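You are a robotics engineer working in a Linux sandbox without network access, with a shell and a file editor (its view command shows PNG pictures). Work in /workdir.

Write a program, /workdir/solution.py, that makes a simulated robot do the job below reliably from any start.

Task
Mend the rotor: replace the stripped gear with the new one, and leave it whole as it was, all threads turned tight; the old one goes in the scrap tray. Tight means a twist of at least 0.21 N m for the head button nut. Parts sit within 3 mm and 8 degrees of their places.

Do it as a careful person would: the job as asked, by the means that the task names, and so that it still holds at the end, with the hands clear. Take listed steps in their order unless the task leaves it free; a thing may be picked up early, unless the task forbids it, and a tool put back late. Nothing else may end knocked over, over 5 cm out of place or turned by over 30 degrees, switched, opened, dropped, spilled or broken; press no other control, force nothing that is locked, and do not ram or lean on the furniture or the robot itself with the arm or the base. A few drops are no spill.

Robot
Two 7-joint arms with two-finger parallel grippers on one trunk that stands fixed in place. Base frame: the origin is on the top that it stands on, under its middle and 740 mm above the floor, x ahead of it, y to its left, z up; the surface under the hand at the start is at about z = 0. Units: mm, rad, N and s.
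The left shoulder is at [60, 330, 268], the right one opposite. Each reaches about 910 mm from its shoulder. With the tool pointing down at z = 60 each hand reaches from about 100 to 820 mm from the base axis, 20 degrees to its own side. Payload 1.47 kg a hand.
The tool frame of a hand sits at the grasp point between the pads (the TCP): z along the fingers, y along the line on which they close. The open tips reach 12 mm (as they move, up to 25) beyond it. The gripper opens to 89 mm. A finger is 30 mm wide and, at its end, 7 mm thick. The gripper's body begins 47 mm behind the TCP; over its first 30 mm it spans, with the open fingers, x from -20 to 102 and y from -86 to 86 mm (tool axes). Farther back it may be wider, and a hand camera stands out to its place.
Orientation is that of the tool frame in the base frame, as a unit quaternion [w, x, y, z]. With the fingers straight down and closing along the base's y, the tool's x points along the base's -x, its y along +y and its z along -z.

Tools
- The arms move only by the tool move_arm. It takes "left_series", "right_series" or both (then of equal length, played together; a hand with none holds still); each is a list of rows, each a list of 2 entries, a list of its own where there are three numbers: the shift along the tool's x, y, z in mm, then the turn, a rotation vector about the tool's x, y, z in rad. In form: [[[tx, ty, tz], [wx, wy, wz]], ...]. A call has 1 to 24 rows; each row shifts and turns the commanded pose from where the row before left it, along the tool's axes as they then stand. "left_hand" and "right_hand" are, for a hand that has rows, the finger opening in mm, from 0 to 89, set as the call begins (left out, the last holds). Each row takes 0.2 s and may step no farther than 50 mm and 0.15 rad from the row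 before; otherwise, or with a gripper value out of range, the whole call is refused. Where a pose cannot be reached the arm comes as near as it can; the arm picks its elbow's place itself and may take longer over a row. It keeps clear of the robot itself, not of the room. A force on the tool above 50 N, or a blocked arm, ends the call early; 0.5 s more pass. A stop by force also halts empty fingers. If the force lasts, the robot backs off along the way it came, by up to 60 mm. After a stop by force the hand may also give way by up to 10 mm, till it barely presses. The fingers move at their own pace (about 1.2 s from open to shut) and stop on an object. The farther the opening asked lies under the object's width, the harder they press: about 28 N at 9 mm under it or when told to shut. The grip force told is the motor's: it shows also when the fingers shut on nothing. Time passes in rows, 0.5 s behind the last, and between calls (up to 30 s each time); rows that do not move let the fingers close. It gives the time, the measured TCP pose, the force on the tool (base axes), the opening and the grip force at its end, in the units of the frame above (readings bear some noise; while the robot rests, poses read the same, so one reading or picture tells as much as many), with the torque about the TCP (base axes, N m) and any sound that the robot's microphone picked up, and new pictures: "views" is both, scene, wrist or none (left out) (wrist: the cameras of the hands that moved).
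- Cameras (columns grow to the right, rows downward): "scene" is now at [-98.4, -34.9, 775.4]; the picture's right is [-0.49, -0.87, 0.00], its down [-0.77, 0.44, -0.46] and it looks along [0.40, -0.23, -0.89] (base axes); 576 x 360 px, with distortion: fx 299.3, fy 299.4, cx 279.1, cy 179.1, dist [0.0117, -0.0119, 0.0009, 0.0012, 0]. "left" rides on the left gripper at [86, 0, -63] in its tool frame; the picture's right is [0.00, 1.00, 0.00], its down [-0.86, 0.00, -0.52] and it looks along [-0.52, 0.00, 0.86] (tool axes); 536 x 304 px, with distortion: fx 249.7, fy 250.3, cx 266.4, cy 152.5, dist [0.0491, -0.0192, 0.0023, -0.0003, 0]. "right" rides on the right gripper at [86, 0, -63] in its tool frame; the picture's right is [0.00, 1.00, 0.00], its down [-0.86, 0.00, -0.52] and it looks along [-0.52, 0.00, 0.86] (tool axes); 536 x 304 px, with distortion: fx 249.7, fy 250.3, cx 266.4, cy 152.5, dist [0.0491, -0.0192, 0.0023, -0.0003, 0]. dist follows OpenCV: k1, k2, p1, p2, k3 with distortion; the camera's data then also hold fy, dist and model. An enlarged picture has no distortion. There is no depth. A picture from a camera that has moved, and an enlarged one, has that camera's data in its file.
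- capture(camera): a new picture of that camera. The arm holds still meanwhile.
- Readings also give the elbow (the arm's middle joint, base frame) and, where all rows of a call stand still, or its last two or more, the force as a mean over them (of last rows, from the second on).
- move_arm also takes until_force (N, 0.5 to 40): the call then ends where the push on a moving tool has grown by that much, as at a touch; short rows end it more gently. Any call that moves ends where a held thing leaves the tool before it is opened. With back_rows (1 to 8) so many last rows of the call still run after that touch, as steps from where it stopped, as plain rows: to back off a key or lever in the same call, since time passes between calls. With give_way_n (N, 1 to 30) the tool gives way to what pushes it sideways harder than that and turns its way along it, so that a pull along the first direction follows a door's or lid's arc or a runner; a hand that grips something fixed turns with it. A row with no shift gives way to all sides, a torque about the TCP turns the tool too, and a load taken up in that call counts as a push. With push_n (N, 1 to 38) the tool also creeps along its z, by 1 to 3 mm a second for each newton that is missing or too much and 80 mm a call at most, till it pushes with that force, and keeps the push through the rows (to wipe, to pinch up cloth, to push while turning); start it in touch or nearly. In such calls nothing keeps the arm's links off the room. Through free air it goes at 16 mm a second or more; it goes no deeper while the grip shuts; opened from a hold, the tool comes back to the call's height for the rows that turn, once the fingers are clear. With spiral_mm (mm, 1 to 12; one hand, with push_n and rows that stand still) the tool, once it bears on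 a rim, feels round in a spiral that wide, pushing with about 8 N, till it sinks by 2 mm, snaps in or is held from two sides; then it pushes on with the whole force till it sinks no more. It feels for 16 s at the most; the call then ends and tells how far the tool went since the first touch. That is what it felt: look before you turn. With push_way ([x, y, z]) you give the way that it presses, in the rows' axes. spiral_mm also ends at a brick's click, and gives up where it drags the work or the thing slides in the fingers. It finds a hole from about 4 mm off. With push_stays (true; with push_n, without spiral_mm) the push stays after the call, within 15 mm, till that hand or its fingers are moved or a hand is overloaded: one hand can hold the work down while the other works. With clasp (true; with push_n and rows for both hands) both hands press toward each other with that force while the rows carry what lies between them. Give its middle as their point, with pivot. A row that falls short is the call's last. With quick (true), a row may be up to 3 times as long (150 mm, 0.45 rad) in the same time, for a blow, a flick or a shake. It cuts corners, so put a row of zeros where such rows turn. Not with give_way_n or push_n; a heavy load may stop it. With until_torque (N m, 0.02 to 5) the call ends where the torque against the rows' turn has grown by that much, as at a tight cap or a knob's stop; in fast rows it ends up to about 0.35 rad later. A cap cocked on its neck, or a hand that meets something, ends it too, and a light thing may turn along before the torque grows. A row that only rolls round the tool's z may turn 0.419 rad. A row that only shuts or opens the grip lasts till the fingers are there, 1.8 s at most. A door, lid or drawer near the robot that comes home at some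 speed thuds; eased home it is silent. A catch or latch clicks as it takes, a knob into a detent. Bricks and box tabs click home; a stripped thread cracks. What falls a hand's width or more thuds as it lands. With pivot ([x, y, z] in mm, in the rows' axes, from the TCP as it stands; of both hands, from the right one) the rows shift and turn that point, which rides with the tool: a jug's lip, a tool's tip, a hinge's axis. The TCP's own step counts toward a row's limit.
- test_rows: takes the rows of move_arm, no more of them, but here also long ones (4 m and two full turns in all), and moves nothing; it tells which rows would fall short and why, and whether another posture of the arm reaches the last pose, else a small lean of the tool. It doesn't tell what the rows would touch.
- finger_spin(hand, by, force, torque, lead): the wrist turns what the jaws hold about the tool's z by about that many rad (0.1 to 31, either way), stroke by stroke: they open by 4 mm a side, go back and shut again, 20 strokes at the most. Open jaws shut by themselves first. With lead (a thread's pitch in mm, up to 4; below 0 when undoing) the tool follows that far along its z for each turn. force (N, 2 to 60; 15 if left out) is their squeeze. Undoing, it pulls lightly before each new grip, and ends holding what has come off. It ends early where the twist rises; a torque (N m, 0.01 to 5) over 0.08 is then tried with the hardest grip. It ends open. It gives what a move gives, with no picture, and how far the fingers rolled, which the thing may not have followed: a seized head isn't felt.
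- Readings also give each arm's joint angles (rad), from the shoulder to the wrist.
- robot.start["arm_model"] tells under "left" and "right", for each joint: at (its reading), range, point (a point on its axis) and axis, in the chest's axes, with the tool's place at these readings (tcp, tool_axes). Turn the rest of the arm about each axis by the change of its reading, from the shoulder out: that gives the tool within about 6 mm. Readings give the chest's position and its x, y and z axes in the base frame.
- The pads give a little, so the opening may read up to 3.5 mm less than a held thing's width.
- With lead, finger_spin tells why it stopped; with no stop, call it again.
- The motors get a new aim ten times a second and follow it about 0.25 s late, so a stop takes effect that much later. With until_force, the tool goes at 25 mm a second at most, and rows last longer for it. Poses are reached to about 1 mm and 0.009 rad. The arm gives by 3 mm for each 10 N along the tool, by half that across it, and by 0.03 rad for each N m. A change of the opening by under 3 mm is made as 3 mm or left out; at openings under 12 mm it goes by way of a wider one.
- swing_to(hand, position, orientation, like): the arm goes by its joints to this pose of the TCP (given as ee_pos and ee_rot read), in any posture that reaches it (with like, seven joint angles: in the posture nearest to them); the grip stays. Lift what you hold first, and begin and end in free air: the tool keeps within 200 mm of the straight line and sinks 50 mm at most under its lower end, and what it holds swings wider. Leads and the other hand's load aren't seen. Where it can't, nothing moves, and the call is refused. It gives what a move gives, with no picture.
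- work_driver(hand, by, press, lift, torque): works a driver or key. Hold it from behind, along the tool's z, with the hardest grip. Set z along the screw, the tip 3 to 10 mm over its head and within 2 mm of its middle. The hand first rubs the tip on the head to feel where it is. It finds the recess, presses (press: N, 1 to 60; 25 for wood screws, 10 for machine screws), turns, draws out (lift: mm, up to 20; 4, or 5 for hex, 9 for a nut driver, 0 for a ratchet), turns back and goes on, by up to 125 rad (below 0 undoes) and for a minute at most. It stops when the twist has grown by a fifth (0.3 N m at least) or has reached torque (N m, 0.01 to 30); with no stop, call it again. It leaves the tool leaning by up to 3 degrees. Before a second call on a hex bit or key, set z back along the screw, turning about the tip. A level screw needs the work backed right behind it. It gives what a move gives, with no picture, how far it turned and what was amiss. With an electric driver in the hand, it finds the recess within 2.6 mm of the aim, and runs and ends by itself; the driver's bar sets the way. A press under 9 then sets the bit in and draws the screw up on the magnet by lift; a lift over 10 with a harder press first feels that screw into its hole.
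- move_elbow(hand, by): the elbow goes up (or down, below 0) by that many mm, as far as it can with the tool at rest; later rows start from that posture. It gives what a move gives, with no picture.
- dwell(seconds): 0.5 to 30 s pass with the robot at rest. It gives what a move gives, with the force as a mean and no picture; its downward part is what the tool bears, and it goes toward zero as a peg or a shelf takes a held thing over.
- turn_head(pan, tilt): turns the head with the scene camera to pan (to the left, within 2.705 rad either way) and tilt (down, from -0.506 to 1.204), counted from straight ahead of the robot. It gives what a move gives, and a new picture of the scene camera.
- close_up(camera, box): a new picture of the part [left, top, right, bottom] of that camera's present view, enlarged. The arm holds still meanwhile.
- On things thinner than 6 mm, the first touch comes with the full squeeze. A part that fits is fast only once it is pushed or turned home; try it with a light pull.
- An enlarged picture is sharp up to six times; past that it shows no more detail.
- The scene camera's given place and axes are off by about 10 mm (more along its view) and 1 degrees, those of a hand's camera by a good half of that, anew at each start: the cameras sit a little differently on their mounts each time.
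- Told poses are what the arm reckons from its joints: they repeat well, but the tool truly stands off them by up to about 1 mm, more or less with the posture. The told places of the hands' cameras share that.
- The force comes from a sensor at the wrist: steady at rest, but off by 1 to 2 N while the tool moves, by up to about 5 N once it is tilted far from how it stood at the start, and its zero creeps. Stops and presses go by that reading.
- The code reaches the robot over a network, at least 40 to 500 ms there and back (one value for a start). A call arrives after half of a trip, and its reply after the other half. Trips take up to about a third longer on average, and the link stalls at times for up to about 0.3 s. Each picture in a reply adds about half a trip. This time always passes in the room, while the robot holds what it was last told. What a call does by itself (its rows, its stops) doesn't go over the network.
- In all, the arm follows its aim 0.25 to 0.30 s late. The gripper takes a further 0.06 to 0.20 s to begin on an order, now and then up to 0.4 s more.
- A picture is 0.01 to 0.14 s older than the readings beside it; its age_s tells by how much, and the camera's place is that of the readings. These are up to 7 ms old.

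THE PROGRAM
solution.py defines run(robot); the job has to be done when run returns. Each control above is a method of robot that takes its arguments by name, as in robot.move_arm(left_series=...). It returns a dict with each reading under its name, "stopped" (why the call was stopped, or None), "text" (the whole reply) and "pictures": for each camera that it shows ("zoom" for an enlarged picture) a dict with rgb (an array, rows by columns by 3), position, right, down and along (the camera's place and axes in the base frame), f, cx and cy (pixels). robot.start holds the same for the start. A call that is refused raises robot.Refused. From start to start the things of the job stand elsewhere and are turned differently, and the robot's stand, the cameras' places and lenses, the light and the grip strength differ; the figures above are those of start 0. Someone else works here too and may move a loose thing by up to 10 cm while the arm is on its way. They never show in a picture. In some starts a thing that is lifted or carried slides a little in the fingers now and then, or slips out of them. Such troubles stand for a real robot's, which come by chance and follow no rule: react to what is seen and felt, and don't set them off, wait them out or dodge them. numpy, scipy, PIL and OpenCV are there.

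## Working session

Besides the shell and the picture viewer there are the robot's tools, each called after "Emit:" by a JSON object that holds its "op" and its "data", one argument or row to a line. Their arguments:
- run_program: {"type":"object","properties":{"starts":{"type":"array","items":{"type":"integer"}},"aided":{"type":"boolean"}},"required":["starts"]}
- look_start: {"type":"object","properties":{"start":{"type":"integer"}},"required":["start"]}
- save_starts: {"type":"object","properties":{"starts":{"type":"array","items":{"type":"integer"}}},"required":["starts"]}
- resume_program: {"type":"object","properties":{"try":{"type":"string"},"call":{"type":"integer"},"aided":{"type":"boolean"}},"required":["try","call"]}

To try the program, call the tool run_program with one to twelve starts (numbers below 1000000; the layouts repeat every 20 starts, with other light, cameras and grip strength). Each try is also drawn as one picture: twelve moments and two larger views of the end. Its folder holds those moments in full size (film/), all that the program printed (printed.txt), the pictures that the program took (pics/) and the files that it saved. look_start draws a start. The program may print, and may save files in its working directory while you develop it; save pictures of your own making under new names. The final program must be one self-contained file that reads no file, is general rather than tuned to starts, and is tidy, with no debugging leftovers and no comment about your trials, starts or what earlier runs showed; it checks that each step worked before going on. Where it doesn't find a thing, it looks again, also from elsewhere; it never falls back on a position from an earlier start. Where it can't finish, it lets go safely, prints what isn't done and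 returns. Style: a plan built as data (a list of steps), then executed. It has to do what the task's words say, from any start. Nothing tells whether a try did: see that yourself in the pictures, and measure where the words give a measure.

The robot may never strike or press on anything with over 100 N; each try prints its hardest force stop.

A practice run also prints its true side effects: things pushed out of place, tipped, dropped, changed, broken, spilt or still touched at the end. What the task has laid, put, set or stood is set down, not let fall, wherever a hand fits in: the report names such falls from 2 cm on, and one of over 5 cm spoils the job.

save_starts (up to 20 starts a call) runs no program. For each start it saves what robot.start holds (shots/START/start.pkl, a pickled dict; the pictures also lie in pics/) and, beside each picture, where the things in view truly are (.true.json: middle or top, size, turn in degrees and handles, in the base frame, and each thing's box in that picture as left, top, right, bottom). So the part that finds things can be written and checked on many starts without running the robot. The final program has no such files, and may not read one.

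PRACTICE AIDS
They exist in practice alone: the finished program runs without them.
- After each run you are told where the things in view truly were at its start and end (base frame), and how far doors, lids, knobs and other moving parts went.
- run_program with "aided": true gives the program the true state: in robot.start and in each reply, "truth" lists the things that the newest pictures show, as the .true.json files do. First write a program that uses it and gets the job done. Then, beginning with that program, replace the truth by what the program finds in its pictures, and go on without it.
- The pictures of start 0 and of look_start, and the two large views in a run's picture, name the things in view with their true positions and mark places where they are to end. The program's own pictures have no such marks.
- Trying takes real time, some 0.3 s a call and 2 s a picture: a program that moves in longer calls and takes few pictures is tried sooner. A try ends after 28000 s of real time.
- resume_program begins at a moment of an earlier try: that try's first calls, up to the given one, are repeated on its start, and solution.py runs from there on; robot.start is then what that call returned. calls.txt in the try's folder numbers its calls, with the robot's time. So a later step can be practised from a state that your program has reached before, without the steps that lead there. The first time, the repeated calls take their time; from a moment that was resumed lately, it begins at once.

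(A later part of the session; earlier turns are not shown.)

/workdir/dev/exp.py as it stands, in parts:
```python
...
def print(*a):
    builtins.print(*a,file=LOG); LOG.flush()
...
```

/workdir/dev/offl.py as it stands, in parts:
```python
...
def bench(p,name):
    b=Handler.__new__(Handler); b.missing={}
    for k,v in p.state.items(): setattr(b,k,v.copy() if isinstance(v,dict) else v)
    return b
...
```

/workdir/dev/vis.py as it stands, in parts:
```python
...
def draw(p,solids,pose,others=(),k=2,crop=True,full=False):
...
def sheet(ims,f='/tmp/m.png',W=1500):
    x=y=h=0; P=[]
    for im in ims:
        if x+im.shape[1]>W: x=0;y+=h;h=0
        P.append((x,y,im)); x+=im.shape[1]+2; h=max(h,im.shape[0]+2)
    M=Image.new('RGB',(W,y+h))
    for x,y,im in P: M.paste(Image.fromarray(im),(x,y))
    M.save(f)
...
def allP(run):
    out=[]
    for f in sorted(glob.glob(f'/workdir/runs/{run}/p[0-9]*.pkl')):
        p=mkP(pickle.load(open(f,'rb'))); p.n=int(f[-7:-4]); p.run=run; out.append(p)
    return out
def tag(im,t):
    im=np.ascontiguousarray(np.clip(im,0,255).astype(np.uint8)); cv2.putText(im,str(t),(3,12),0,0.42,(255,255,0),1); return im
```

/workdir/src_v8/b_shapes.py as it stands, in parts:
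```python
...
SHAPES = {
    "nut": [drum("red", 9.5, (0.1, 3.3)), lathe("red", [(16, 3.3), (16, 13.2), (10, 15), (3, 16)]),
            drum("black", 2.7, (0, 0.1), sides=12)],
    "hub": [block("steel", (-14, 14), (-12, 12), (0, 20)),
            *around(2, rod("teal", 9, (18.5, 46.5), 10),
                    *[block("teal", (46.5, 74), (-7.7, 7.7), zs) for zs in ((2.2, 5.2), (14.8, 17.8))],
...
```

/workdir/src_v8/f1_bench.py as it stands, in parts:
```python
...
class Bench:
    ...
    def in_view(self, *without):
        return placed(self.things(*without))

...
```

Emit:
{"op": "run_program", "data": {
  "starts": [142,143,146,147,151,153,156,159],
  "aided": true
}}

```text
start 142: the program ran to its end; ended at 1488 s after 867 calls; force stops 0; side effects: none; picture: runs/056_start142/film.png
truly, at the start (base frame, mm): mast stand middle [270.0, -166.0, 88.0], turned -87.0 degrees; tail drive gear middle [270.0, -166.0, 39.0], turned -87.0 degrees; new gear middle [171.0, -7.0, 20.0], turned -94.0 degrees; bearing bridge middle [282.0, -165.0, 96.0], turned -87.0 degrees; swashplate middle [282.0, -165.0, 105.0], turned -87.0 degrees; swash driver middle [270.0, -166.0, 124.0], turned -87.0 degrees; rotor hub middle [270.0, -166.0, 145.0], turned -87.0 degrees; head button nut middle [270.0, -166.0, 163.0], turned -87.0 degrees; stripped gear middle [270.0, -166.0, 54.0], turned -87.0 degrees; scrap top [320.0, -400.0, 13.0], turned -90.0 degrees; rotor leaflet middle [554.0, -130.0, 133.0], turned -91.0 degrees; scrap tray middle [320.0, -400.0, 22.0], turned -90.0 degrees; grey kit board middle [290.0, -140.0, 11.0], turned -90.0 degrees
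truly, at the end (base frame, mm): mast stand middle [270.0, -166.0, 88.0], turned -87.0 degrees; tail drive gear middle [270.0, -166.0, 39.0], turned -87.0 degrees; new gear middle [270.0, -166.0, 54.0], turned 154.0 degrees; bearing bridge middle [282.0, -165.0, 96.0], turned -87.0 degrees; swashplate middle [282.0, -165.0, 105.0], turned -88.0 degrees; swash driver middle [270.0, -166.0, 124.0], turned 93.0 degrees; rotor hub middle [270.0, -166.0, 145.0], turned -88.0 degrees; head button nut middle [270.0, -166.0, 163.0], turned 13.0 degrees; stripped gear middle [320.0, -400.0, 24.0], turned -135.0 degrees; scrap top [320.0, -400.0, 13.0], turned -90.0 degrees; scrap tray middle [320.0, -400.0, 22.0], turned -90.0 degrees; rotor leaflet middle [554.0, -130.0, 133.0], turned -91.0 degrees; grey kit board middle [290.0, -140.0, 11.0], turned -90.0 degrees
inject driver set_down [336. 128.  47.]
set_aside driver: the driver has slipped from the fingers
inject new gear carry_to [ 229. -101.  184.]
mount new gear: INJECTED
mount new gear: the new gear has slipped from the fingers
inject new gear carry_to [ 200. -104.   64.]
mount new gear: INJECTED
mount swashplate: the swashplate has slipped from the fingers
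inject swashplate carry_to [357. -81.  50.]
mount swashplate: INJECTED
inject swashplate pick_up [ 353. -100.   19.]
mount swashplate: INJECTED
start_thread nut: stopped in row 2 (right hand): the held thing left the tool; the commanded pose is now the measured one
The nut is tight at 0.33 N m.
The rotor is mended.
t 1487.5 calls 867 pics 214

start 143: the program ran to its end; ended at 1581 s after 873 calls; force stops 0; side effects: none; picture: runs/056_start143/film.png
truly, at the start (base frame, mm): mast stand middle [268.0, -181.0, 88.0], turned -75.0 degrees; tail drive gear middle [268.0, -181.0, 39.0], turned -75.0 degrees; new gear middle [154.0, 25.0, 20.0], turned 33.0 degrees; bearing bridge middle [280.0, -177.0, 96.0], turned -75.0 degrees; swashplate middle [279.0, -178.0, 105.0], turned -75.0 degrees; swash driver middle [268.0, -181.0, 124.0], turned -75.0 degrees; rotor hub middle [268.0, -181.0, 145.0], turned -75.0 degrees; head button nut middle [268.0, -181.0, 163.0], turned -75.0 degrees; stripped gear middle [268.0, -181.0, 54.0], turned -75.0 degrees; scrap top [320.0, -400.0, 13.0], turned -90.0 degrees; rotor leaflet middle [555.0, -123.0, 133.0], turned -91.0 degrees; grey kit board middle [290.0, -140.0, 11.0], turned -90.0 degrees; scrap tray middle [320.0, -400.0, 22.0], turned -90.0 degrees
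truly, at the end (base frame, mm): mast stand middle [268.0, -181.0, 88.0], turned -75.0 degrees; tail drive gear middle [268.0, -180.0, 39.0], turned -75.0 degrees; new gear middle [268.0, -180.0, 54.0], turned -15.0 degrees; bearing bridge middle [280.0, -177.0, 96.0], turned -75.0 degrees; swashplate middle [279.0, -178.0, 105.0], turned -75.0 degrees; swash driver middle [268.0, -180.0, 124.0], turned -74.0 degrees; rotor hub middle [268.0, -180.0, 145.0], turned -75.0 degrees; head button nut middle [268.0, -181.0, 163.0], turned -5.0 degrees; stripped gear middle [321.0, -399.0, 24.0], turned -138.0 degrees; scrap top [320.0, -400.0, 13.0], turned -90.0 degrees; scrap tray middle [320.0, -400.0, 22.0], turned -90.0 degrees; rotor leaflet middle [555.0, -123.0, 133.0], turned -91.0 degrees; grey kit board middle [290.0, -140.0, 11.0], turned -90.0 degrees
inject nut set_down [389. 157.  15.]
set_aside nut: the nut touched down too early
inject nut recover [390. 157.  32.]
set_aside nut: INJECTED
inject hub carry_to [ 309. -104.  145.]
set_aside hub: INJECTED
inject hub carry_to [277. 114.  50.]
set_aside hub: INJECTED
inject swashplate carry_to [298. -52.  58.]
set_aside swashplate: INJECTED
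set_aside swashplate: the swashplate is no longer where it was
inject swashplate carry_to [278.  21.  49.]
set_aside swashplate: INJECTED
set_aside swashplate: stopped in row 2 (right hand): the held thing left the tool; the commanded pose is now the measured one
The nut is tight at 0.35 N m.
The rotor is mended.
t 1580.9 calls 873 pics 199

start 146: the program ran to its end; ended at 1374 s after 769 calls; force stops 0; side effects: none; picture: runs/056_start146/film.png
truly, at the start (base frame, mm): mast stand middle [304.0, -150.0, 88.0], turned -94.0 degrees; tail drive gear middle [304.0, -150.0, 39.0], turned -94.0 degrees; new gear middle [144.0, 58.0, 19.0], turned 94.0 degrees; bearing bridge middle [316.0, -151.0, 96.0], turned -94.0 degrees; swashplate middle [316.0, -151.0, 105.0], turned -94.0 degrees; swash driver middle [304.0, -150.0, 124.0], turned -94.0 degrees; rotor hub middle [304.0, -150.0, 145.0], turned -94.0 degrees; head button nut middle [304.0, -150.0, 163.0], turned -94.0 degrees; stripped gear middle [304.0, -150.0, 54.0], turned -94.0 degrees; scrap top [320.0, -400.0, 13.0], turned -90.0 degrees; scrap tray middle [320.0, -400.0, 22.0], turned -90.0 degrees; grey kit board middle [290.0, -140.0, 11.0], turned -90.0 degrees; rotor leaflet middle [554.0, -221.0, 133.0], turned -88.0 degrees
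truly, at the end (base frame, mm): mast stand middle [304.0, -150.0, 88.0], turned -94.0 degrees; tail drive gear middle [304.0, -150.0, 39.0], turned -92.0 degrees; new gear middle [304.0, -150.0, 54.0], turned 88.0 degrees; bearing bridge middle [316.0, -151.0, 96.0], turned -94.0 degrees; swashplate middle [316.0, -151.0, 105.0], turned -95.0 degrees; swash driver middle [304.0, -150.0, 124.0], turned -94.0 degrees; rotor hub middle [304.0, -150.0, 145.0], turned -94.0 degrees; head button nut middle [304.0, -150.0, 163.0], turned 2.0 degrees; stripped gear middle [320.0, -399.0, 24.0], turned -135.0 degrees; scrap top [320.0, -400.0, 13.0], turned -90.0 degrees; scrap tray middle [320.0, -400.0, 22.0], turned -90.0 degrees; rotor leaflet middle [554.0, -221.0, 133.0], turned -88.0 degrees; grey kit board middle [290.0, -140.0, 11.0], turned -90.0 degrees
inject nut carry_to [379. 165.  54.]
set_aside nut: INJECTED
inject swashplate draw_off [ 304. -150.  102.]
set_aside swashplate: the swashplate has slipped from the fingers
set_aside bridge: the bridge has slipped from the fingers
inject collar draw_off [ 303. -150.  161.]
set_aside collar: the collar has slipped from the fingers
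inject bridge carry_to [ 260. -124.  195.]
mount bridge: INJECTED
inject bridge set_down [271.  39.  21.]
mount bridge: the bridge has slipped from the fingers
inject bridge carry_to [276.  14.  78.]
mount bridge: INJECTED
inject swashplate carry_to [282.  60.  50.]
mount swashplate: INJECTED
mount swashplate: stopped in row 2 (right hand): the held thing left the tool; the commanded pose is now the measured one
The nut is tight at 0.30 N m.
The rotor is mended.
t 1373.9 calls 769 pics 185

start 147: the program ran to its end; ended at 1425 s after 741 calls; force stops 0; side effects: none; picture: runs/056_start147/film.png
truly, at the start (base frame, mm): mast stand middle [299.0, -160.0, 88.0], turned -128.0 degrees; tail drive gear middle [299.0, -160.0, 39.0], turned -128.0 degrees; new gear middle [139.0, 61.0, 19.0], turned 12.0 degrees; bearing bridge middle [308.0, -168.0, 96.0], turned -128.0 degrees; swashplate middle [308.0, -167.0, 105.0], turned -128.0 degrees; swash driver middle [299.0, -160.0, 124.0], turned -128.0 degrees; rotor hub middle [299.0, -160.0, 145.0], turned -128.0 degrees; head button nut middle [299.0, -160.0, 163.0], turned -128.0 degrees; stripped gear middle [299.0, -160.0, 54.0], turned -128.0 degrees; scrap top [314.0, -419.0, 13.0], turned -90.0 degrees; rotor leaflet middle [540.0, -159.0, 133.0], turned -91.0 degrees; grey kit board middle [284.0, -159.0, 11.0], turned -90.0 degrees; scrap tray middle [314.0, -419.0, 22.0], turned -90.0 degrees
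truly, at the end (base frame, mm): mast stand middle [299.0, -160.0, 88.0], turned -128.0 degrees; tail drive gear middle [299.0, -160.0, 39.0], turned -128.0 degrees; new gear middle [299.0, -160.0, 54.0], turned -68.0 degrees; bearing bridge middle [309.0, -168.0, 96.0], turned -128.0 degrees; swashplate middle [309.0, -168.0, 105.0], turned -129.0 degrees; swash driver middle [299.0, -160.0, 124.0], turned -128.0 degrees; rotor hub middle [299.0, -160.0, 145.0], turned -129.0 degrees; head button nut middle [299.0, -160.0, 163.0], turned 47.0 degrees; stripped gear middle [316.0, -420.0, 24.0], turned -135.0 degrees; scrap top [314.0, -419.0, 13.0], turned -90.0 degrees; scrap tray middle [314.0, -419.0, 22.0], turned -90.0 degrees; rotor leaflet middle [540.0, -159.0, 133.0], turned -91.0 degrees; grey kit board middle [284.0, -159.0, 11.0], turned -90.0 degrees
inject nut carry_to [330. -36. 135.]
set_aside nut: INJECTED
inject driver carry_to [331. 122.  52.]
set_aside driver: INJECTED
inject collar set_down [174. -11.  37.]
set_aside collar: the collar has slipped from the fingers
inject collar carry_to [222. -72.  81.]
mount collar: INJECTED
inject driver sink [ 299. -160.  156.]
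mount driver: the driver has slipped from the fingers
inject driver draw_off [ 299. -160.  146.]
mount driver: the driver has slipped from the fingers
inject hub carry_to [390.  54.  39.]
mount hub: INJECTED
The nut is tight at 0.32 N m.
The rotor is mended.
t 1424.4 calls 741 pics 172

start 151: the program ran to its end; ended at 1198 s after 642 calls; force stops 0; side effects: none; picture: runs/056_start151/film.png
truly, at the start (base frame, mm): mast stand middle [305.0, -140.0, 88.0], turned -85.0 degrees; tail drive gear middle [305.0, -140.0, 39.0], turned -85.0 degrees; new gear middle [140.0, 61.0, 19.0], turned 170.0 degrees; bearing bridge middle [317.0, -139.0, 96.0], turned -85.0 degrees; swashplate middle [317.0, -139.0, 105.0], turned -85.0 degrees; swash driver middle [305.0, -140.0, 124.0], turned -85.0 degrees; rotor hub middle [305.0, -140.0, 145.0], turned -85.0 degrees; head button nut middle [305.0, -140.0, 163.0], turned -85.0 degrees; stripped gear middle [305.0, -140.0, 54.0], turned -85.0 degrees; rotor leaflet middle [557.0, -134.0, 133.0], turned -90.0 degrees; scrap tray middle [320.0, -400.0, 22.0], turned -90.0 degrees; grey kit board middle [290.0, -140.0, 11.0], turned -90.0 degrees
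truly, at the end (base frame, mm): mast stand middle [305.0, -140.0, 88.0], turned -85.0 degrees; tail drive gear middle [305.0, -140.0, 39.0], turned -86.0 degrees; new gear middle [140.0, 61.0, 19.0], turned 170.0 degrees; shaft collar middle [314.0, -67.0, 32.0], turned 93.0 degrees; bearing bridge middle [192.0, -81.0, 26.0], turned -90.0 degrees; swashplate middle [338.0, 17.0, 21.0], turned -45.0 degrees; swash driver middle [337.0, 141.0, 16.0], turned -150.0 degrees; rotor hub middle [396.0, 50.0, 19.0], turned -90.0 degrees; head button nut middle [390.0, 159.0, 17.0], turned 28.0 degrees; stripped gear middle [305.0, -140.0, 54.0], turned -86.0 degrees; scrap top [320.0, -400.0, 13.0], turned -90.0 degrees; grey kit board middle [290.0, -140.0, 11.0], turned -90.0 degrees; rotor leaflet middle [557.0, -134.0, 133.0], turned -90.0 degrees
set_aside nut: stopped in row 16 (right hand): the held thing left the tool; the commanded pose is now the measured one
inject nut carry_to [362.  51.  49.]
set_aside nut: INJECTED
inject collar carry_to [ 351. -229.  109.]
set_aside collar: INJECTED
inject collar carry_to [317. -70. 148.]
set_aside collar: INJECTED
set_aside collar: the fingers did not get down to the collar
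set_aside collar: the fingers did not get down to the collar on its side
set_aside collar: a place is out of reach
set_aside collar: the fingers did not get down to the collar
set_aside collar: the collar is no longer where it was
set_aside collar: the collar on its side is no longer where it was
set_aside collar: the collar on its side is no longer where it was
set_aside collar: a place is out of reach
set_aside collar: the collar on its side is no longer where it was
set_aside collar: the fingers did not find the collar
Not done: set_aside collar; scrap old gear; mount new gear; mount collar; mount bridge; mount swashplate; mount driver; mount hub; start_thread nut; screw_down nut; tighten nut; inspect.
t 1198.2 calls 642 pics 167

start 153: the program ran to its end; ended at 1326 s after 787 calls; force stops 0; side effects: none; picture: runs/056_start153/film.png
truly, at the start (base frame, mm): mast stand middle [280.0, -182.0, 88.0], turned -111.0 degrees; tail drive gear middle [280.0, -182.0, 39.0], turned -111.0 degrees; new gear middle [139.0, 4.0, 18.0], turned 4.0 degrees; bearing bridge middle [292.0, -187.0, 96.0], turned -111.0 degrees; swashplate middle [291.0, -187.0, 105.0], turned -111.0 degrees; swash driver middle [280.0, -182.0, 124.0], turned -111.0 degrees; rotor hub middle [280.0, -182.0, 145.0], turned -111.0 degrees; head button nut middle [280.0, -182.0, 163.0], turned -111.0 degrees; stripped gear middle [280.0, -182.0, 54.0], turned -111.0 degrees; scrap top [320.0, -400.0, 13.0], turned -90.0 degrees; scrap tray middle [320.0, -400.0, 22.0], turned -90.0 degrees; rotor leaflet middle [555.0, -164.0, 133.0], turned -88.0 degrees
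truly, at the end (base frame, mm): mast stand middle [280.0, -183.0, 88.0], turned -111.0 degrees; tail drive gear middle [280.0, -182.0, 39.0], turned -111.0 degrees; new gear middle [280.0, -183.0, 54.0], turned -50.0 degrees; bearing bridge middle [292.0, -187.0, 96.0], turned -111.0 degrees; swashplate middle [291.0, -187.0, 105.0], turned -111.0 degrees; swash driver middle [280.0, -182.0, 124.0], turned 70.0 degrees; rotor hub middle [280.0, -183.0, 145.0], turned -111.0 degrees; head button nut middle [280.0, -183.0, 163.0], turned -40.0 degrees; stripped gear middle [319.0, -402.0, 24.0], turned 159.0 degrees; scrap top [320.0, -403.0, 13.0], turned -90.0 degrees; scrap tray middle [320.0, -403.0, 22.0], turned -90.0 degrees; rotor leaflet middle [555.0, -164.0, 133.0], turned -88.0 degrees; grey kit board middle [290.0, -140.0, 11.0], turned -90.0 degrees
inject driver carry_to [ 289. -124.  187.]
set_aside driver: INJECTED
inject bridge carry_to [330.  -9.  60.]
set_aside bridge: INJECTED
inject old gear carry_to [ 296. -272.  122.]
scrap old gear: INJECTED
inject old gear carry_to [ 306. -282.   52.]
scrap old gear: INJECTED
inject collar carry_to [377. -71.  35.]
mount collar: INJECTED
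inject collar carry_to [ 279. -183.  200.]
mount collar: INJECTED
inject driver carry_to [324. 101.  50.]
mount driver: INJECTED
The nut is tight at 0.30 N m.
The rotor is mended.
t 1325.7 calls 787 pics 184

start 156: the program ran to its end; ended at 1177 s after 611 calls; force stops 0; side effects: none; picture: runs/056_start156/film.png
truly, at the start (base frame, mm): mast stand middle [265.0, -180.0, 88.0], turned -116.0 degrees; tail drive gear middle [265.0, -180.0, 39.0], turned -116.0 degrees; new gear middle [158.0, 93.0, 20.0], turned 73.0 degrees; bearing bridge middle [276.0, -186.0, 96.0], turned -116.0 degrees; swashplate middle [275.0, -186.0, 105.0], turned -116.0 degrees; swash driver middle [265.0, -180.0, 124.0], turned -116.0 degrees; rotor hub middle [265.0, -180.0, 145.0], turned -116.0 degrees; head button nut middle [265.0, -180.0, 163.0], turned -116.0 degrees; stripped gear middle [265.0, -180.0, 54.0], turned -116.0 degrees; scrap top [320.0, -400.0, 13.0], turned -90.0 degrees; scrap tray middle [320.0, -400.0, 22.0], turned -90.0 degrees; rotor leaflet middle [554.0, -208.0, 133.0], turned -90.0 degrees; grey kit board middle [290.0, -140.0, 11.0], turned -90.0 degrees
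truly, at the end (base frame, mm): mast stand middle [262.0, -190.0, 88.0], turned -117.0 degrees; tail drive gear middle [261.0, -190.0, 39.0], turned -121.0 degrees; new gear middle [158.0, 93.0, 20.0], turned 73.0 degrees; shaft collar middle [261.0, -190.0, 72.0], turned -122.0 degrees; bearing bridge middle [340.0, -137.0, 48.0], turned 0.0 degrees; swashplate middle [328.0, 77.0, 21.0], turned -45.0 degrees; swash driver middle [336.0, 141.0, 16.0], turned -165.0 degrees; rotor hub middle [390.0, 51.0, 19.0], turned -90.0 degrees; head button nut middle [392.0, 159.0, 17.0], turned 38.0 degrees; stripped gear middle [262.0, -190.0, 54.0], turned -121.0 degrees; scrap top [320.0, -400.0, 13.0], turned -90.0 degrees; grey kit board middle [290.0, -140.0, 11.0], turned -90.0 degrees; rotor leaflet middle [554.0, -208.0, 133.0], turned -90.0 degrees; scrap tray middle [320.0, -400.0, 22.0], turned -90.0 degrees; field tray middle [95.0, 530.0, 15.0], turned 0.0 degrees
inject nut carry_to [ 263. -183.  180.]
set_aside nut: INJECTED
inject bridge carry_to [ 279. -139.  194.]
set_aside bridge: INJECTED
set_aside bridge: the fingers did not get down to the bridge
set_aside bridge: the fingers did not get down to the bridge
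set_aside bridge: the fingers did not get down to the bridge
set_aside bridge: the fingers did not get down to the bridge
set_aside bridge: the fingers did not get down to the bridge
set_aside bridge: the fingers did not get down to the bridge
set_aside bridge: the fingers did not get down to the bridge
set_aside bridge: the fingers did not find the bridge
set_aside bridge: the fingers did not get down to the bridge
set_aside bridge: the fingers did not get down to the bridge
set_aside bridge: the fingers did not get down to the bridge
Not done: set_aside bridge; set_aside collar; scrap old gear; mount new gear; mount collar; mount bridge; mount swashplate; mount driver; mount hub; start_thread nut; screw_down nut; tighten nut; inspect.
t 1177.2 calls 611 pics 168

start 159: the program ran to its end; ended at 1884 s after 1088 calls; force stops 0; side effects: none; picture: runs/056_start159/film.png
truly, at the start (base frame, mm): mast stand middle [311.0, -185.0, 88.0], turned -64.0 degrees; tail drive gear middle [311.0, -185.0, 39.0], turned -64.0 degrees; new gear middle [147.0, 20.0, 20.0], turned -4.0 degrees; bearing bridge middle [322.0, -180.0, 96.0], turned -64.0 degrees; swashplate middle [322.0, -180.0, 105.0], turned -64.0 degrees; swash driver middle [311.0, -185.0, 124.0], turned -64.0 degrees; rotor hub middle [311.0, -185.0, 145.0], turned -64.0 degrees; head button nut middle [311.0, -185.0, 163.0], turned -64.0 degrees; stripped gear middle [311.0, -185.0, 54.0], turned -64.0 degrees; scrap top [312.0, -428.0, 13.0], turned -90.0 degrees; scrap tray middle [312.0, -428.0, 22.0], turned -90.0 degrees; rotor leaflet middle [546.0, -146.0, 133.0], turned -89.0 degrees; grey kit board middle [282.0, -168.0, 11.0], turned -90.0 degrees
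truly, at the end (base frame, mm): mast stand middle [311.0, -185.0, 88.0], turned -64.0 degrees; tail drive gear middle [311.0, -185.0, 39.0], turned -64.0 degrees; new gear middle [311.0, -186.0, 54.0], turned -5.0 degrees; bearing bridge middle [322.0, -180.0, 96.0], turned -64.0 degrees; swashplate middle [321.0, -180.0, 105.0], turned -64.0 degrees; swash driver middle [311.0, -185.0, 124.0], turned -64.0 degrees; rotor hub middle [311.0, -185.0, 145.0], turned -64.0 degrees; head button nut middle [311.0, -185.0, 163.0], turned 30.0 degrees; stripped gear middle [312.0, -428.0, 24.0], turned -135.0 degrees; scrap top [312.0, -428.0, 13.0], turned -90.0 degrees; scrap tray middle [312.0, -428.0, 22.0], turned -90.0 degrees; rotor leaflet middle [546.0, -146.0, 133.0], turned -89.0 degrees; grey kit board middle [282.0, -168.0, 11.0], turned -90.0 degrees
inject driver carry_to [319. -82. 114.]
set_aside driver: INJECTED
set_aside driver: the driver on its side cannot be made out
inject driver on its side leave [233. -57.  44.]
set_aside driver: the driver on its back is no longer where it was
inject driver on its back carry_to [ 364. -220.  152.]
set_aside driver: INJECTED
set_aside driver: the driver on its side touched down too early
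set_aside driver: stopped in row 14 (right hand): the held thing left the tool; the commanded pose is now the measured one
inject bridge draw_off [ 310. -185.  114.]
set_aside bridge: the bridge has slipped from the fingers
inject new gear sink [ 311. -185.   97.]
mount new gear: the new gear has slipped from the fingers
inject swashplate carry_to [329. -28.  50.]
mount swashplate: INJECTED
inject driver carry_to [ 314. -150.  194.]
mount driver: INJECTED
The nut is tight at 0.31 N m.
The rotor is mended.
t 1884.2 calls 1088 pics 281
```

```bash
cd /workdir && cat > /tmp/v2.py <<'E'
import sys; sys.path.insert(0,'/workdir/dev')
from offl import *
ims=[]
for run,nm in (('056_start151','collar'),('056_start156','bridge')):
    ps=allP(run); L=[p for p in ps if p.label[-1] in('locate','still_there') and any(k.startswith(nm) for k in p.state['loose'])]
    if nm=='collar': L=[p for p in L if p.n>45]
    print(run,[(p.n,p.label[-1][0]) for p in L])
    for p in L[:3]+L[-3:]:
        b=bench(p,nm); k=next(k for k in b.loose if k.startswith(nm))
        ims.append(tag(draw(p,SHAPES[k],b.loose[k],b.in_view(k,'tray'),k=1,crop=False),f"{run[-3:]} {p.n} {p.label[-1]} {k} {p.raw[nm]['centre']} {p.raw[nm]['tilt']}"))
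sheet(ims,W=1620)
E
python3 /tmp/v2.py
```

```text
056_start151 [(55, 'l'), (56, 'l'), (57, 's'), (58, 's'), (67, 'l'), (68, 'l'), (69, 's'), (78, 'l'), (79, 'l'), (80, 's'), (89, 'l'), (90, 'l'), (99, 'l'), (100, 'l'), (101, 's'), (110, 'l'), (111, 'l'), (112, 's'), (121, 'l'), (122, 'l'), (123, 's'), (132, 'l'), (133, 'l'), (134, 's'), (143, 'l'), (144, 'l'), (153, 'l'), (154, 'l'), (155, 's'), (164, 'l'), (165, 'l'), (166, 's'), (167, 's')]
056_start156 [(33, 'l'), (34, 'l'), (35, 'l'), (36, 'l'), (37, 's'), (46, 'l'), (47, 'l'), (48, 'l'), (49, 'l'), (50, 's'), (59, 'l'), (60, 'l'), (61, 'l'), (62, 'l'), (63, 's'), (72, 'l'), (73, 'l'), (74, 'l'), (75, 'l'), (76, 's'), (85, 'l'), (86, 'l'), (87, 'l'), (88, 'l'), (89, 's'), (98, 'l'), (99, 'l'), (100, 'l'), (101, 'l'), (102, 's'), (111, 'l'), (112, 'l'), (113, 'l'), (114, 'l'), (115, 's'), (124, 'l'), (125, 'l'), (126, 'l'), (127, 'l'), (128, 's'), (129, 's'), (138, 'l'), (139, 'l'), (140, 'l'), (141, 'l'), (142, 's'), (151, 'l'), (152, 'l'), (153, 'l'), (154, 'l'), (155, 's'), (164, 'l'), (165, 'l'), (166, 'l'), (167, 'l'), (168, 's')]
```

View /tmp/m.png

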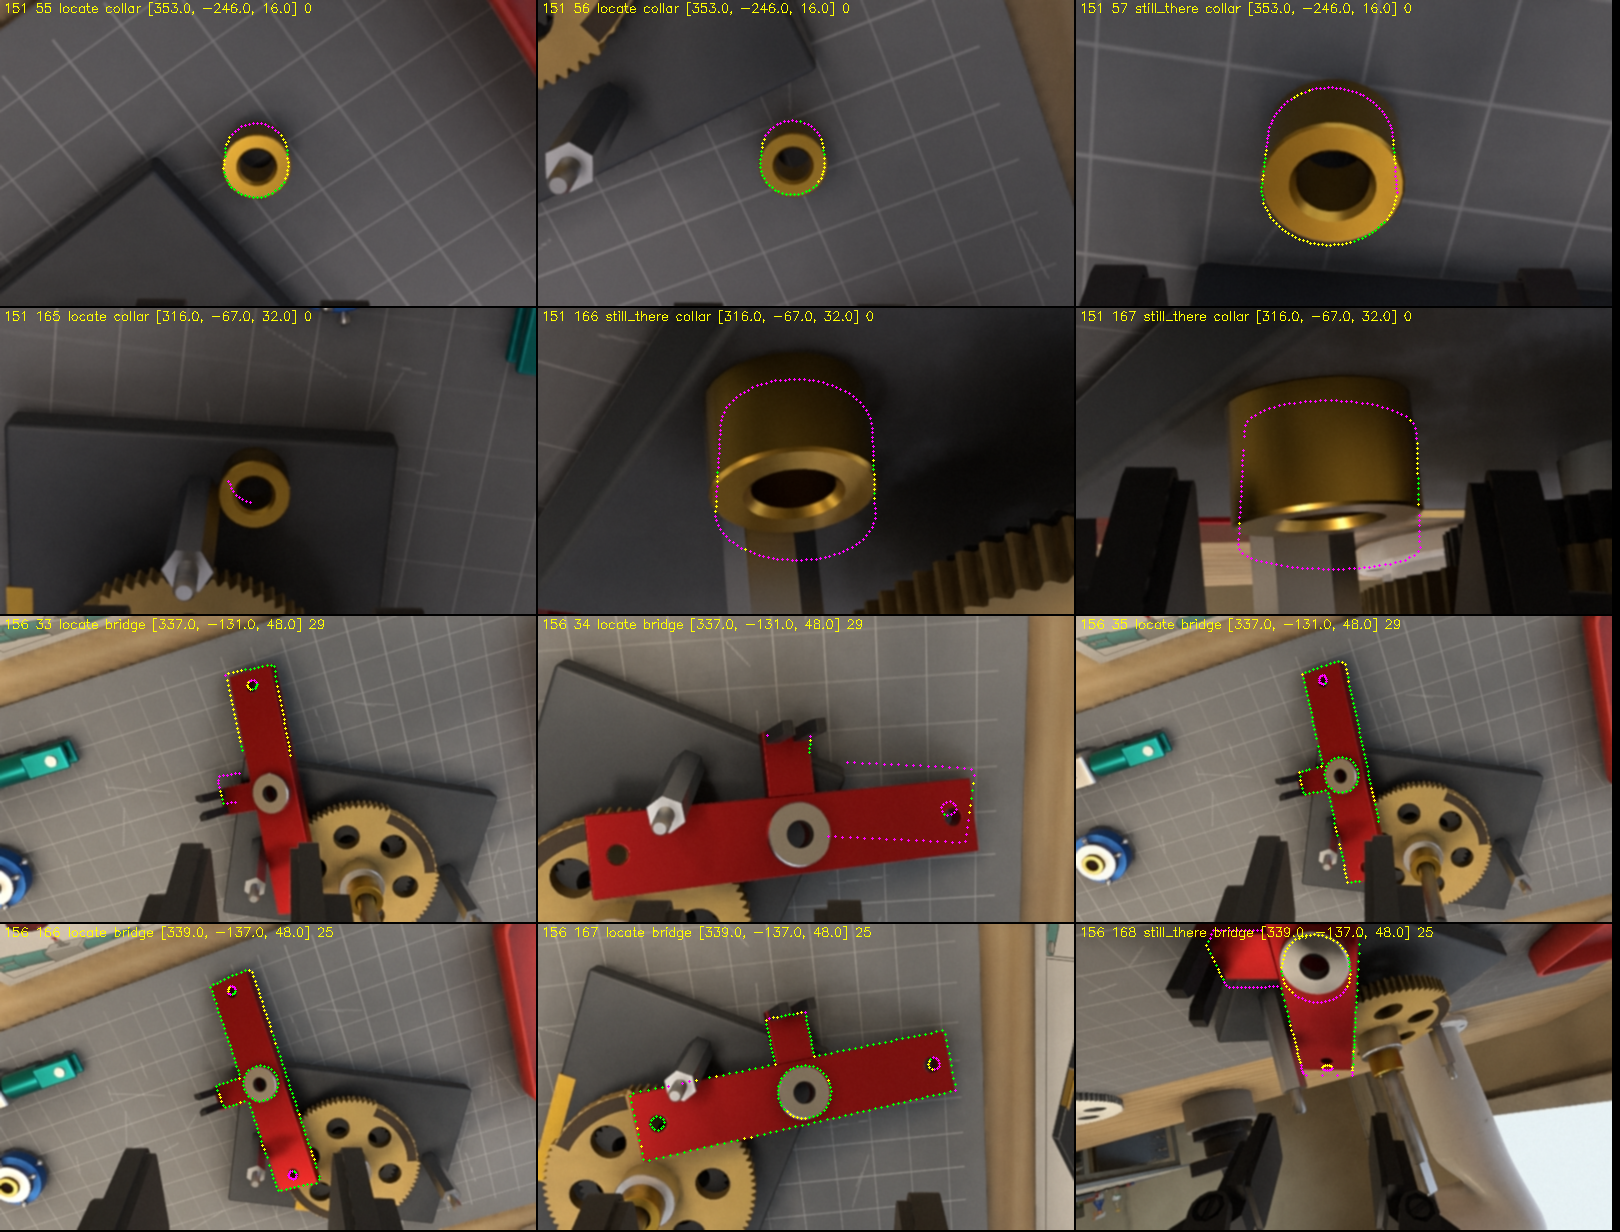

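```bash
cd /workdir && grep -E "< locate bridge|< best_grasp|RAISED.*fingers|until_force.: 5\}.*STOP|~ .*stand" runs/056_start156/log.txt | sed 's/^ *//; s/  */ /g' | uniq | cut -c1-150 | sed -n 1,60p; echo; grep -E "< locate collar|< identify collar|< best_grasp|RAISED|until_force.: 5\}.*STOP" runs/056_start151/log.txt | sed 's/^ *//; s/  */ /g' | uniq | cut -c1-150 | tail -48
```

```text
~ stand [ 265. -180. 9. -116.] tilt 0; tail [ 265. -180. 35. -116.] tilt 0; new gear [158. 93. 9. 73.] tilt 0; bridge [ 264.8 -180.5 79. -116. ] tilt 
< best_grasp ([ 330.8 -149.1 39.3 -5. 30.2],G30x,[ 313.4 -136.7 71.8 -5. 149.8],44.0) 
#201 t403.6 move_ n1 d[14.8 -0. 38.9] w[-0. -0. -0.] {'until_force': 5} p[314.0,-129.5,87.4] F[1.0,2.5,0.6] Mz-0.05 gap44.8/0.9 q[0.4,0.2,0.3,2.3,-0.1
RAISED Trouble('the fingers did not get down to the bridge')
< best_grasp ([ 331.2 -149.1 39.5 -4.8 29.5],G30x,[ 297.7 -135.8 77.5 -4.8 150.5],44.0) 
#247 t484.2 move_ n1 d[14.6 0. 39.2] w[0. 0. 0.] {'until_force': 5} p[298.5,-128.8,93.5] F[0.1,1.8,-0.2] Mz-0.02 gap44.8/1.1 q[0.5,0.1,0.2,2.3,-0.1,1.
RAISED Trouble('the fingers did not get down to the bridge')
< best_grasp ([ 331.8 -149.2 39.2 -4.7 29.1],G30x,[ 303. -135.3 78.9 -19.2 128.2],44.0) 
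#289 t562.6 move_ n1 d[31.4 0. 27.9] w[-0. -0. 0.] {'until_force': 5} p[304.5,-129.0,95.6] F[2.6,2.1,-0.4] Mz-0.04 gap44.8/1.4 q[0.6,0.4,0.0,2.0,0.2,1
RAISED Trouble('the fingers did not get down to the bridge')
< best_grasp ([ 331.7 -149.2 39.1 -4.6 28.9],G30x,[ 318.9 -136.7 73.3 -19. 128.4],44.0) 
#332 t642.4 move_ n1 d[31.3 -0.4 28. ] w[-0. 0. 0.] {'until_force': 5} p[320.0,-134.6,80.4] F[1.8,1.1,-0.5] Mz-0.05 gap44.4/0.3 q[0.5,0.5,0.0,1.9,0.1,
RAISED Trouble('the fingers did not get down to the bridge')
< best_grasp ([ 332.2 -149.3 38.9 -4.6 28.9],G30x,[ 298.7 -136.4 77.1 -4.6 151.1],44.0) 
#373 t719.0 move_ n1 d[14.6 -0. 39.4] w[ 0. -0. 0.] {'until_force': 5} p[298.5,-129.3,95.9] F[0.8,1.7,-0.1] Mz-0.04 gap44.8/1.1 q[0.6,0.1,0.1,2.3,-0.1
RAISED Trouble('the fingers did not get down to the bridge')
< best_grasp ([ 332.3 -149. 39. -4.6 28.6],G30x,[ 314.9 -137.6 71.8 -4.6 151.4],44.0) 
#410 t791.8 move_ n1 d[14.7 -0. 39.5] w[-0. -0. 0.] {'until_force': 5} p[316.9,-132.2,84.3] F[2.6,2.8,-1.0] Mz-0.12 gap44.8/2.2 q[0.5,0.1,0.2,2.3,-0.1
RAISED Trouble('the fingers did not get down to the bridge')
< best_grasp ([ 332.6 -149.3 38.5 -4.4 28.6],G30x,[ 303.7 -135.8 78.3 -18.5 128.5],44.0) 
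#446 t864.6 move_ n1 d[31.4 -0.2 28. ] w[ 0. -0. 0.] {'until_force': 5} p[304.0,-129.4,96.5] F[0.8,1.0,-0.5] Mz-0.06 gap44.4/0.1 q[0.5,0.4,0.0,2.0,0.2
RAISED Trouble('the fingers did not get down to the bridge')
< best_grasp ([ 332.7 -149.4 38.1 -4.3 28.4],G30x,[ 319.7 -137.3 72.4 -18.3 128.8],44.0) 
#488 t943.3 move_ n1 d[31.4 0. 28.2] w[-0. -0. -0.] {'until_force': 5} p[320.6,-135.4,77.0] F[1.8,1.4,-0.4] Mz-0.09 gap44.8/1.5 q[0.7,0.5,-0.1,2.0,0.2
~ stand [ 262. -190. 9. -117.] tilt 0; tail [ 262. -189. 34. -121.] tilt 2; collar [ 262. -190. 65. -121.] tilt 2; bridge [ 339. -149.5 2. 0. ] tilt 2
RAISED Trouble('the fingers did not find the bridge')
< best_grasp ([ 334.2 -154.7 37.9 -0.2 25.8],G30x,[ 316.1 -146.4 71.2 -0.2 154.2],44.0) 
#531 t1023.7 move_ n1 d[14.6 -0.2 40.5] w[ 0. -0. -0.] {'until_force': 5} p[316.4,-141.1,91.1] F[1.0,1.2,-0.1] Mz-0.01 gap44.1/0.2 q[0.4,0.1,0.3,2.4,-
RAISED Trouble('the fingers did not get down to the bridge')
< best_grasp ([ 334.3 -154.7 37.1 -0.2 25.4],G30x,[ 299.8 -146.5 75.8 -0.2 154.6],44.0) 
#570 t1098.4 move_ n1 d[14.3 -0. 40.7] w[ 0. -0. -0.] {'until_force': 5} p[299.9,-139.9,95.1] F[0.0,2.6,-1.3] Mz-0.04 gap44.4/1.5 q[0.6,0.0,0.1,2.4,-0
RAISED Trouble('the fingers did not get down to the bridge')
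< best_grasp ([ 334.9 -154.9 37.3 -0. 25.2],G30x,[ 305.1 -145.9 77.8 -11.4 130.5],44.0) 
#608 t1173.2 move_ n1 d[31.7 0. 29.2] w[-0. -0. -0.] {'until_force': 5} p[305.8,-140.4,97.1] F[0.9,1.5,-0.5] Mz-0.02 gap44.1/0.6 q[0.5,0.4,0.1,2.0,0.1
RAISED Trouble('the fingers did not get down to the bridge')

RAISED Trouble('stopped in row 16 (right hand): the held thing left the tool; the commanded pose is now the measured one')
< best_grasp ([ 352.5 14.9 9. -130. 0. ],G32,[352.5 14.9 38.4 50. 180. ],46.0) 
RAISED Trouble('INJECTED')
< best_grasp ([ 362.8 50.2 9. -126.2 0. ],G32,[362.8 50.2 38.4 53.8 180. ],46.0) 
RAISED Trouble('INJECTED')
< best_grasp ([ 352.7 -246.1 9. 99.2 0. ],G21x,[ 352.7 -246.1 37.4 -80.8 180. ],35.0) 
RAISED Trouble('INJECTED')
< best_grasp ([315.7 -70.4 27.4 -77. 15. ],G21,[322.9 -61.3 60.4 2.4 140. ],29.0) 
#315 t613.8 move_ n1 d[26.8 -0. 34.5] w[ 0. -0. 0.] {'until_force': 5} p[321.0,-52.8,98.3] F[0.8,-1.0,0.6] Mz-0.01 gap29.7/0.5 q[1.0,0.5,-0.3,1.9,0.2,
RAISED Trouble('the fingers did not get down to the collar')
< best_grasp ([314.9 -68.5 23.7 -14.7 0. ],G13.5x,[311.1 -67.5 62.1 165.3 152. ],21.5) 
#354 t682.0 move_ n2 d[21.3 -0.4 40.1] w[ 0. 0. -0.] {'until_force': 5} p[311.2,-67.9,108.5] F[1.9,0.3,-0.2] Mz-0.03 gap21.1/0.1 q[0.8,-0.2,0.2,2.7,-0
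RAISED Trouble('the fingers did not get down to the collar on its side')
< best_grasp ([ 313.2 -67.1 27.8 -119.9 16.1],G21x,[320.5 -70. 57.5 60.1 163.9],35.0) 
RAISED OutOfReach('a place is out of reach')
< best_grasp ([315.3 -70.4 27.4 59.9 15.3],G21,[312.1 -59.5 59.7 160.5 141.2],29.0) 
#426 t809.9 move_ n1 d[25.8 -0. 35.1] w[ 0. -0. 0.] {'until_force': 5} p[318.5,-49.5,100.1] F[1.3,1.0,0.0] Mz-0.07 gap28.4/0.1 q[1.5,0.1,-0.4,2.3,-0.7
RAISED Trouble('the fingers did not get down to the collar')
< best_grasp ([313.1 -66.5 28.1 -29.4 19.5],G21,[324.9 -66.7 61.5 72.2 143.4],35.0) 
RAISED Trouble('the collar is no longer where it was')
< best_grasp ([314.6 -68.3 23.7 74.3 0. ],G13.5,[314.6 -68.3 58.8 74.3 180. ],27.5) 
RAISED Trouble('the collar on its side is no longer where it was')
< best_grasp ([315.5 -68. 23.7 62.1 0. ],G13.5x,[317.4 -64.6 62.1 62.1 152. ],27.5) 
RAISED Trouble('the collar on its side is no longer where it was')
< best_grasp ([ 315.6 -68.1 23.7 -119.2 0. ],G21x,[319. -70. 58.3 -29.2 152. ],29.0) 
RAISED OutOfReach('a place is out of reach')
< best_grasp ([ 316.4 -68.6 23.7 -167.1 0. ],G13.5x,[320.2 -67.7 62.1 12.9 152. ],21.5) 
RAISED Trouble('the collar on its side is no longer where it was')
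< best_grasp ([316.5 -69.4 27.3 -55.9 9.5],G21,[322.8 -61.3 61.4 29.2 140.3],29.0) 
RAISED Trouble('the fingers did not find the collar')
```

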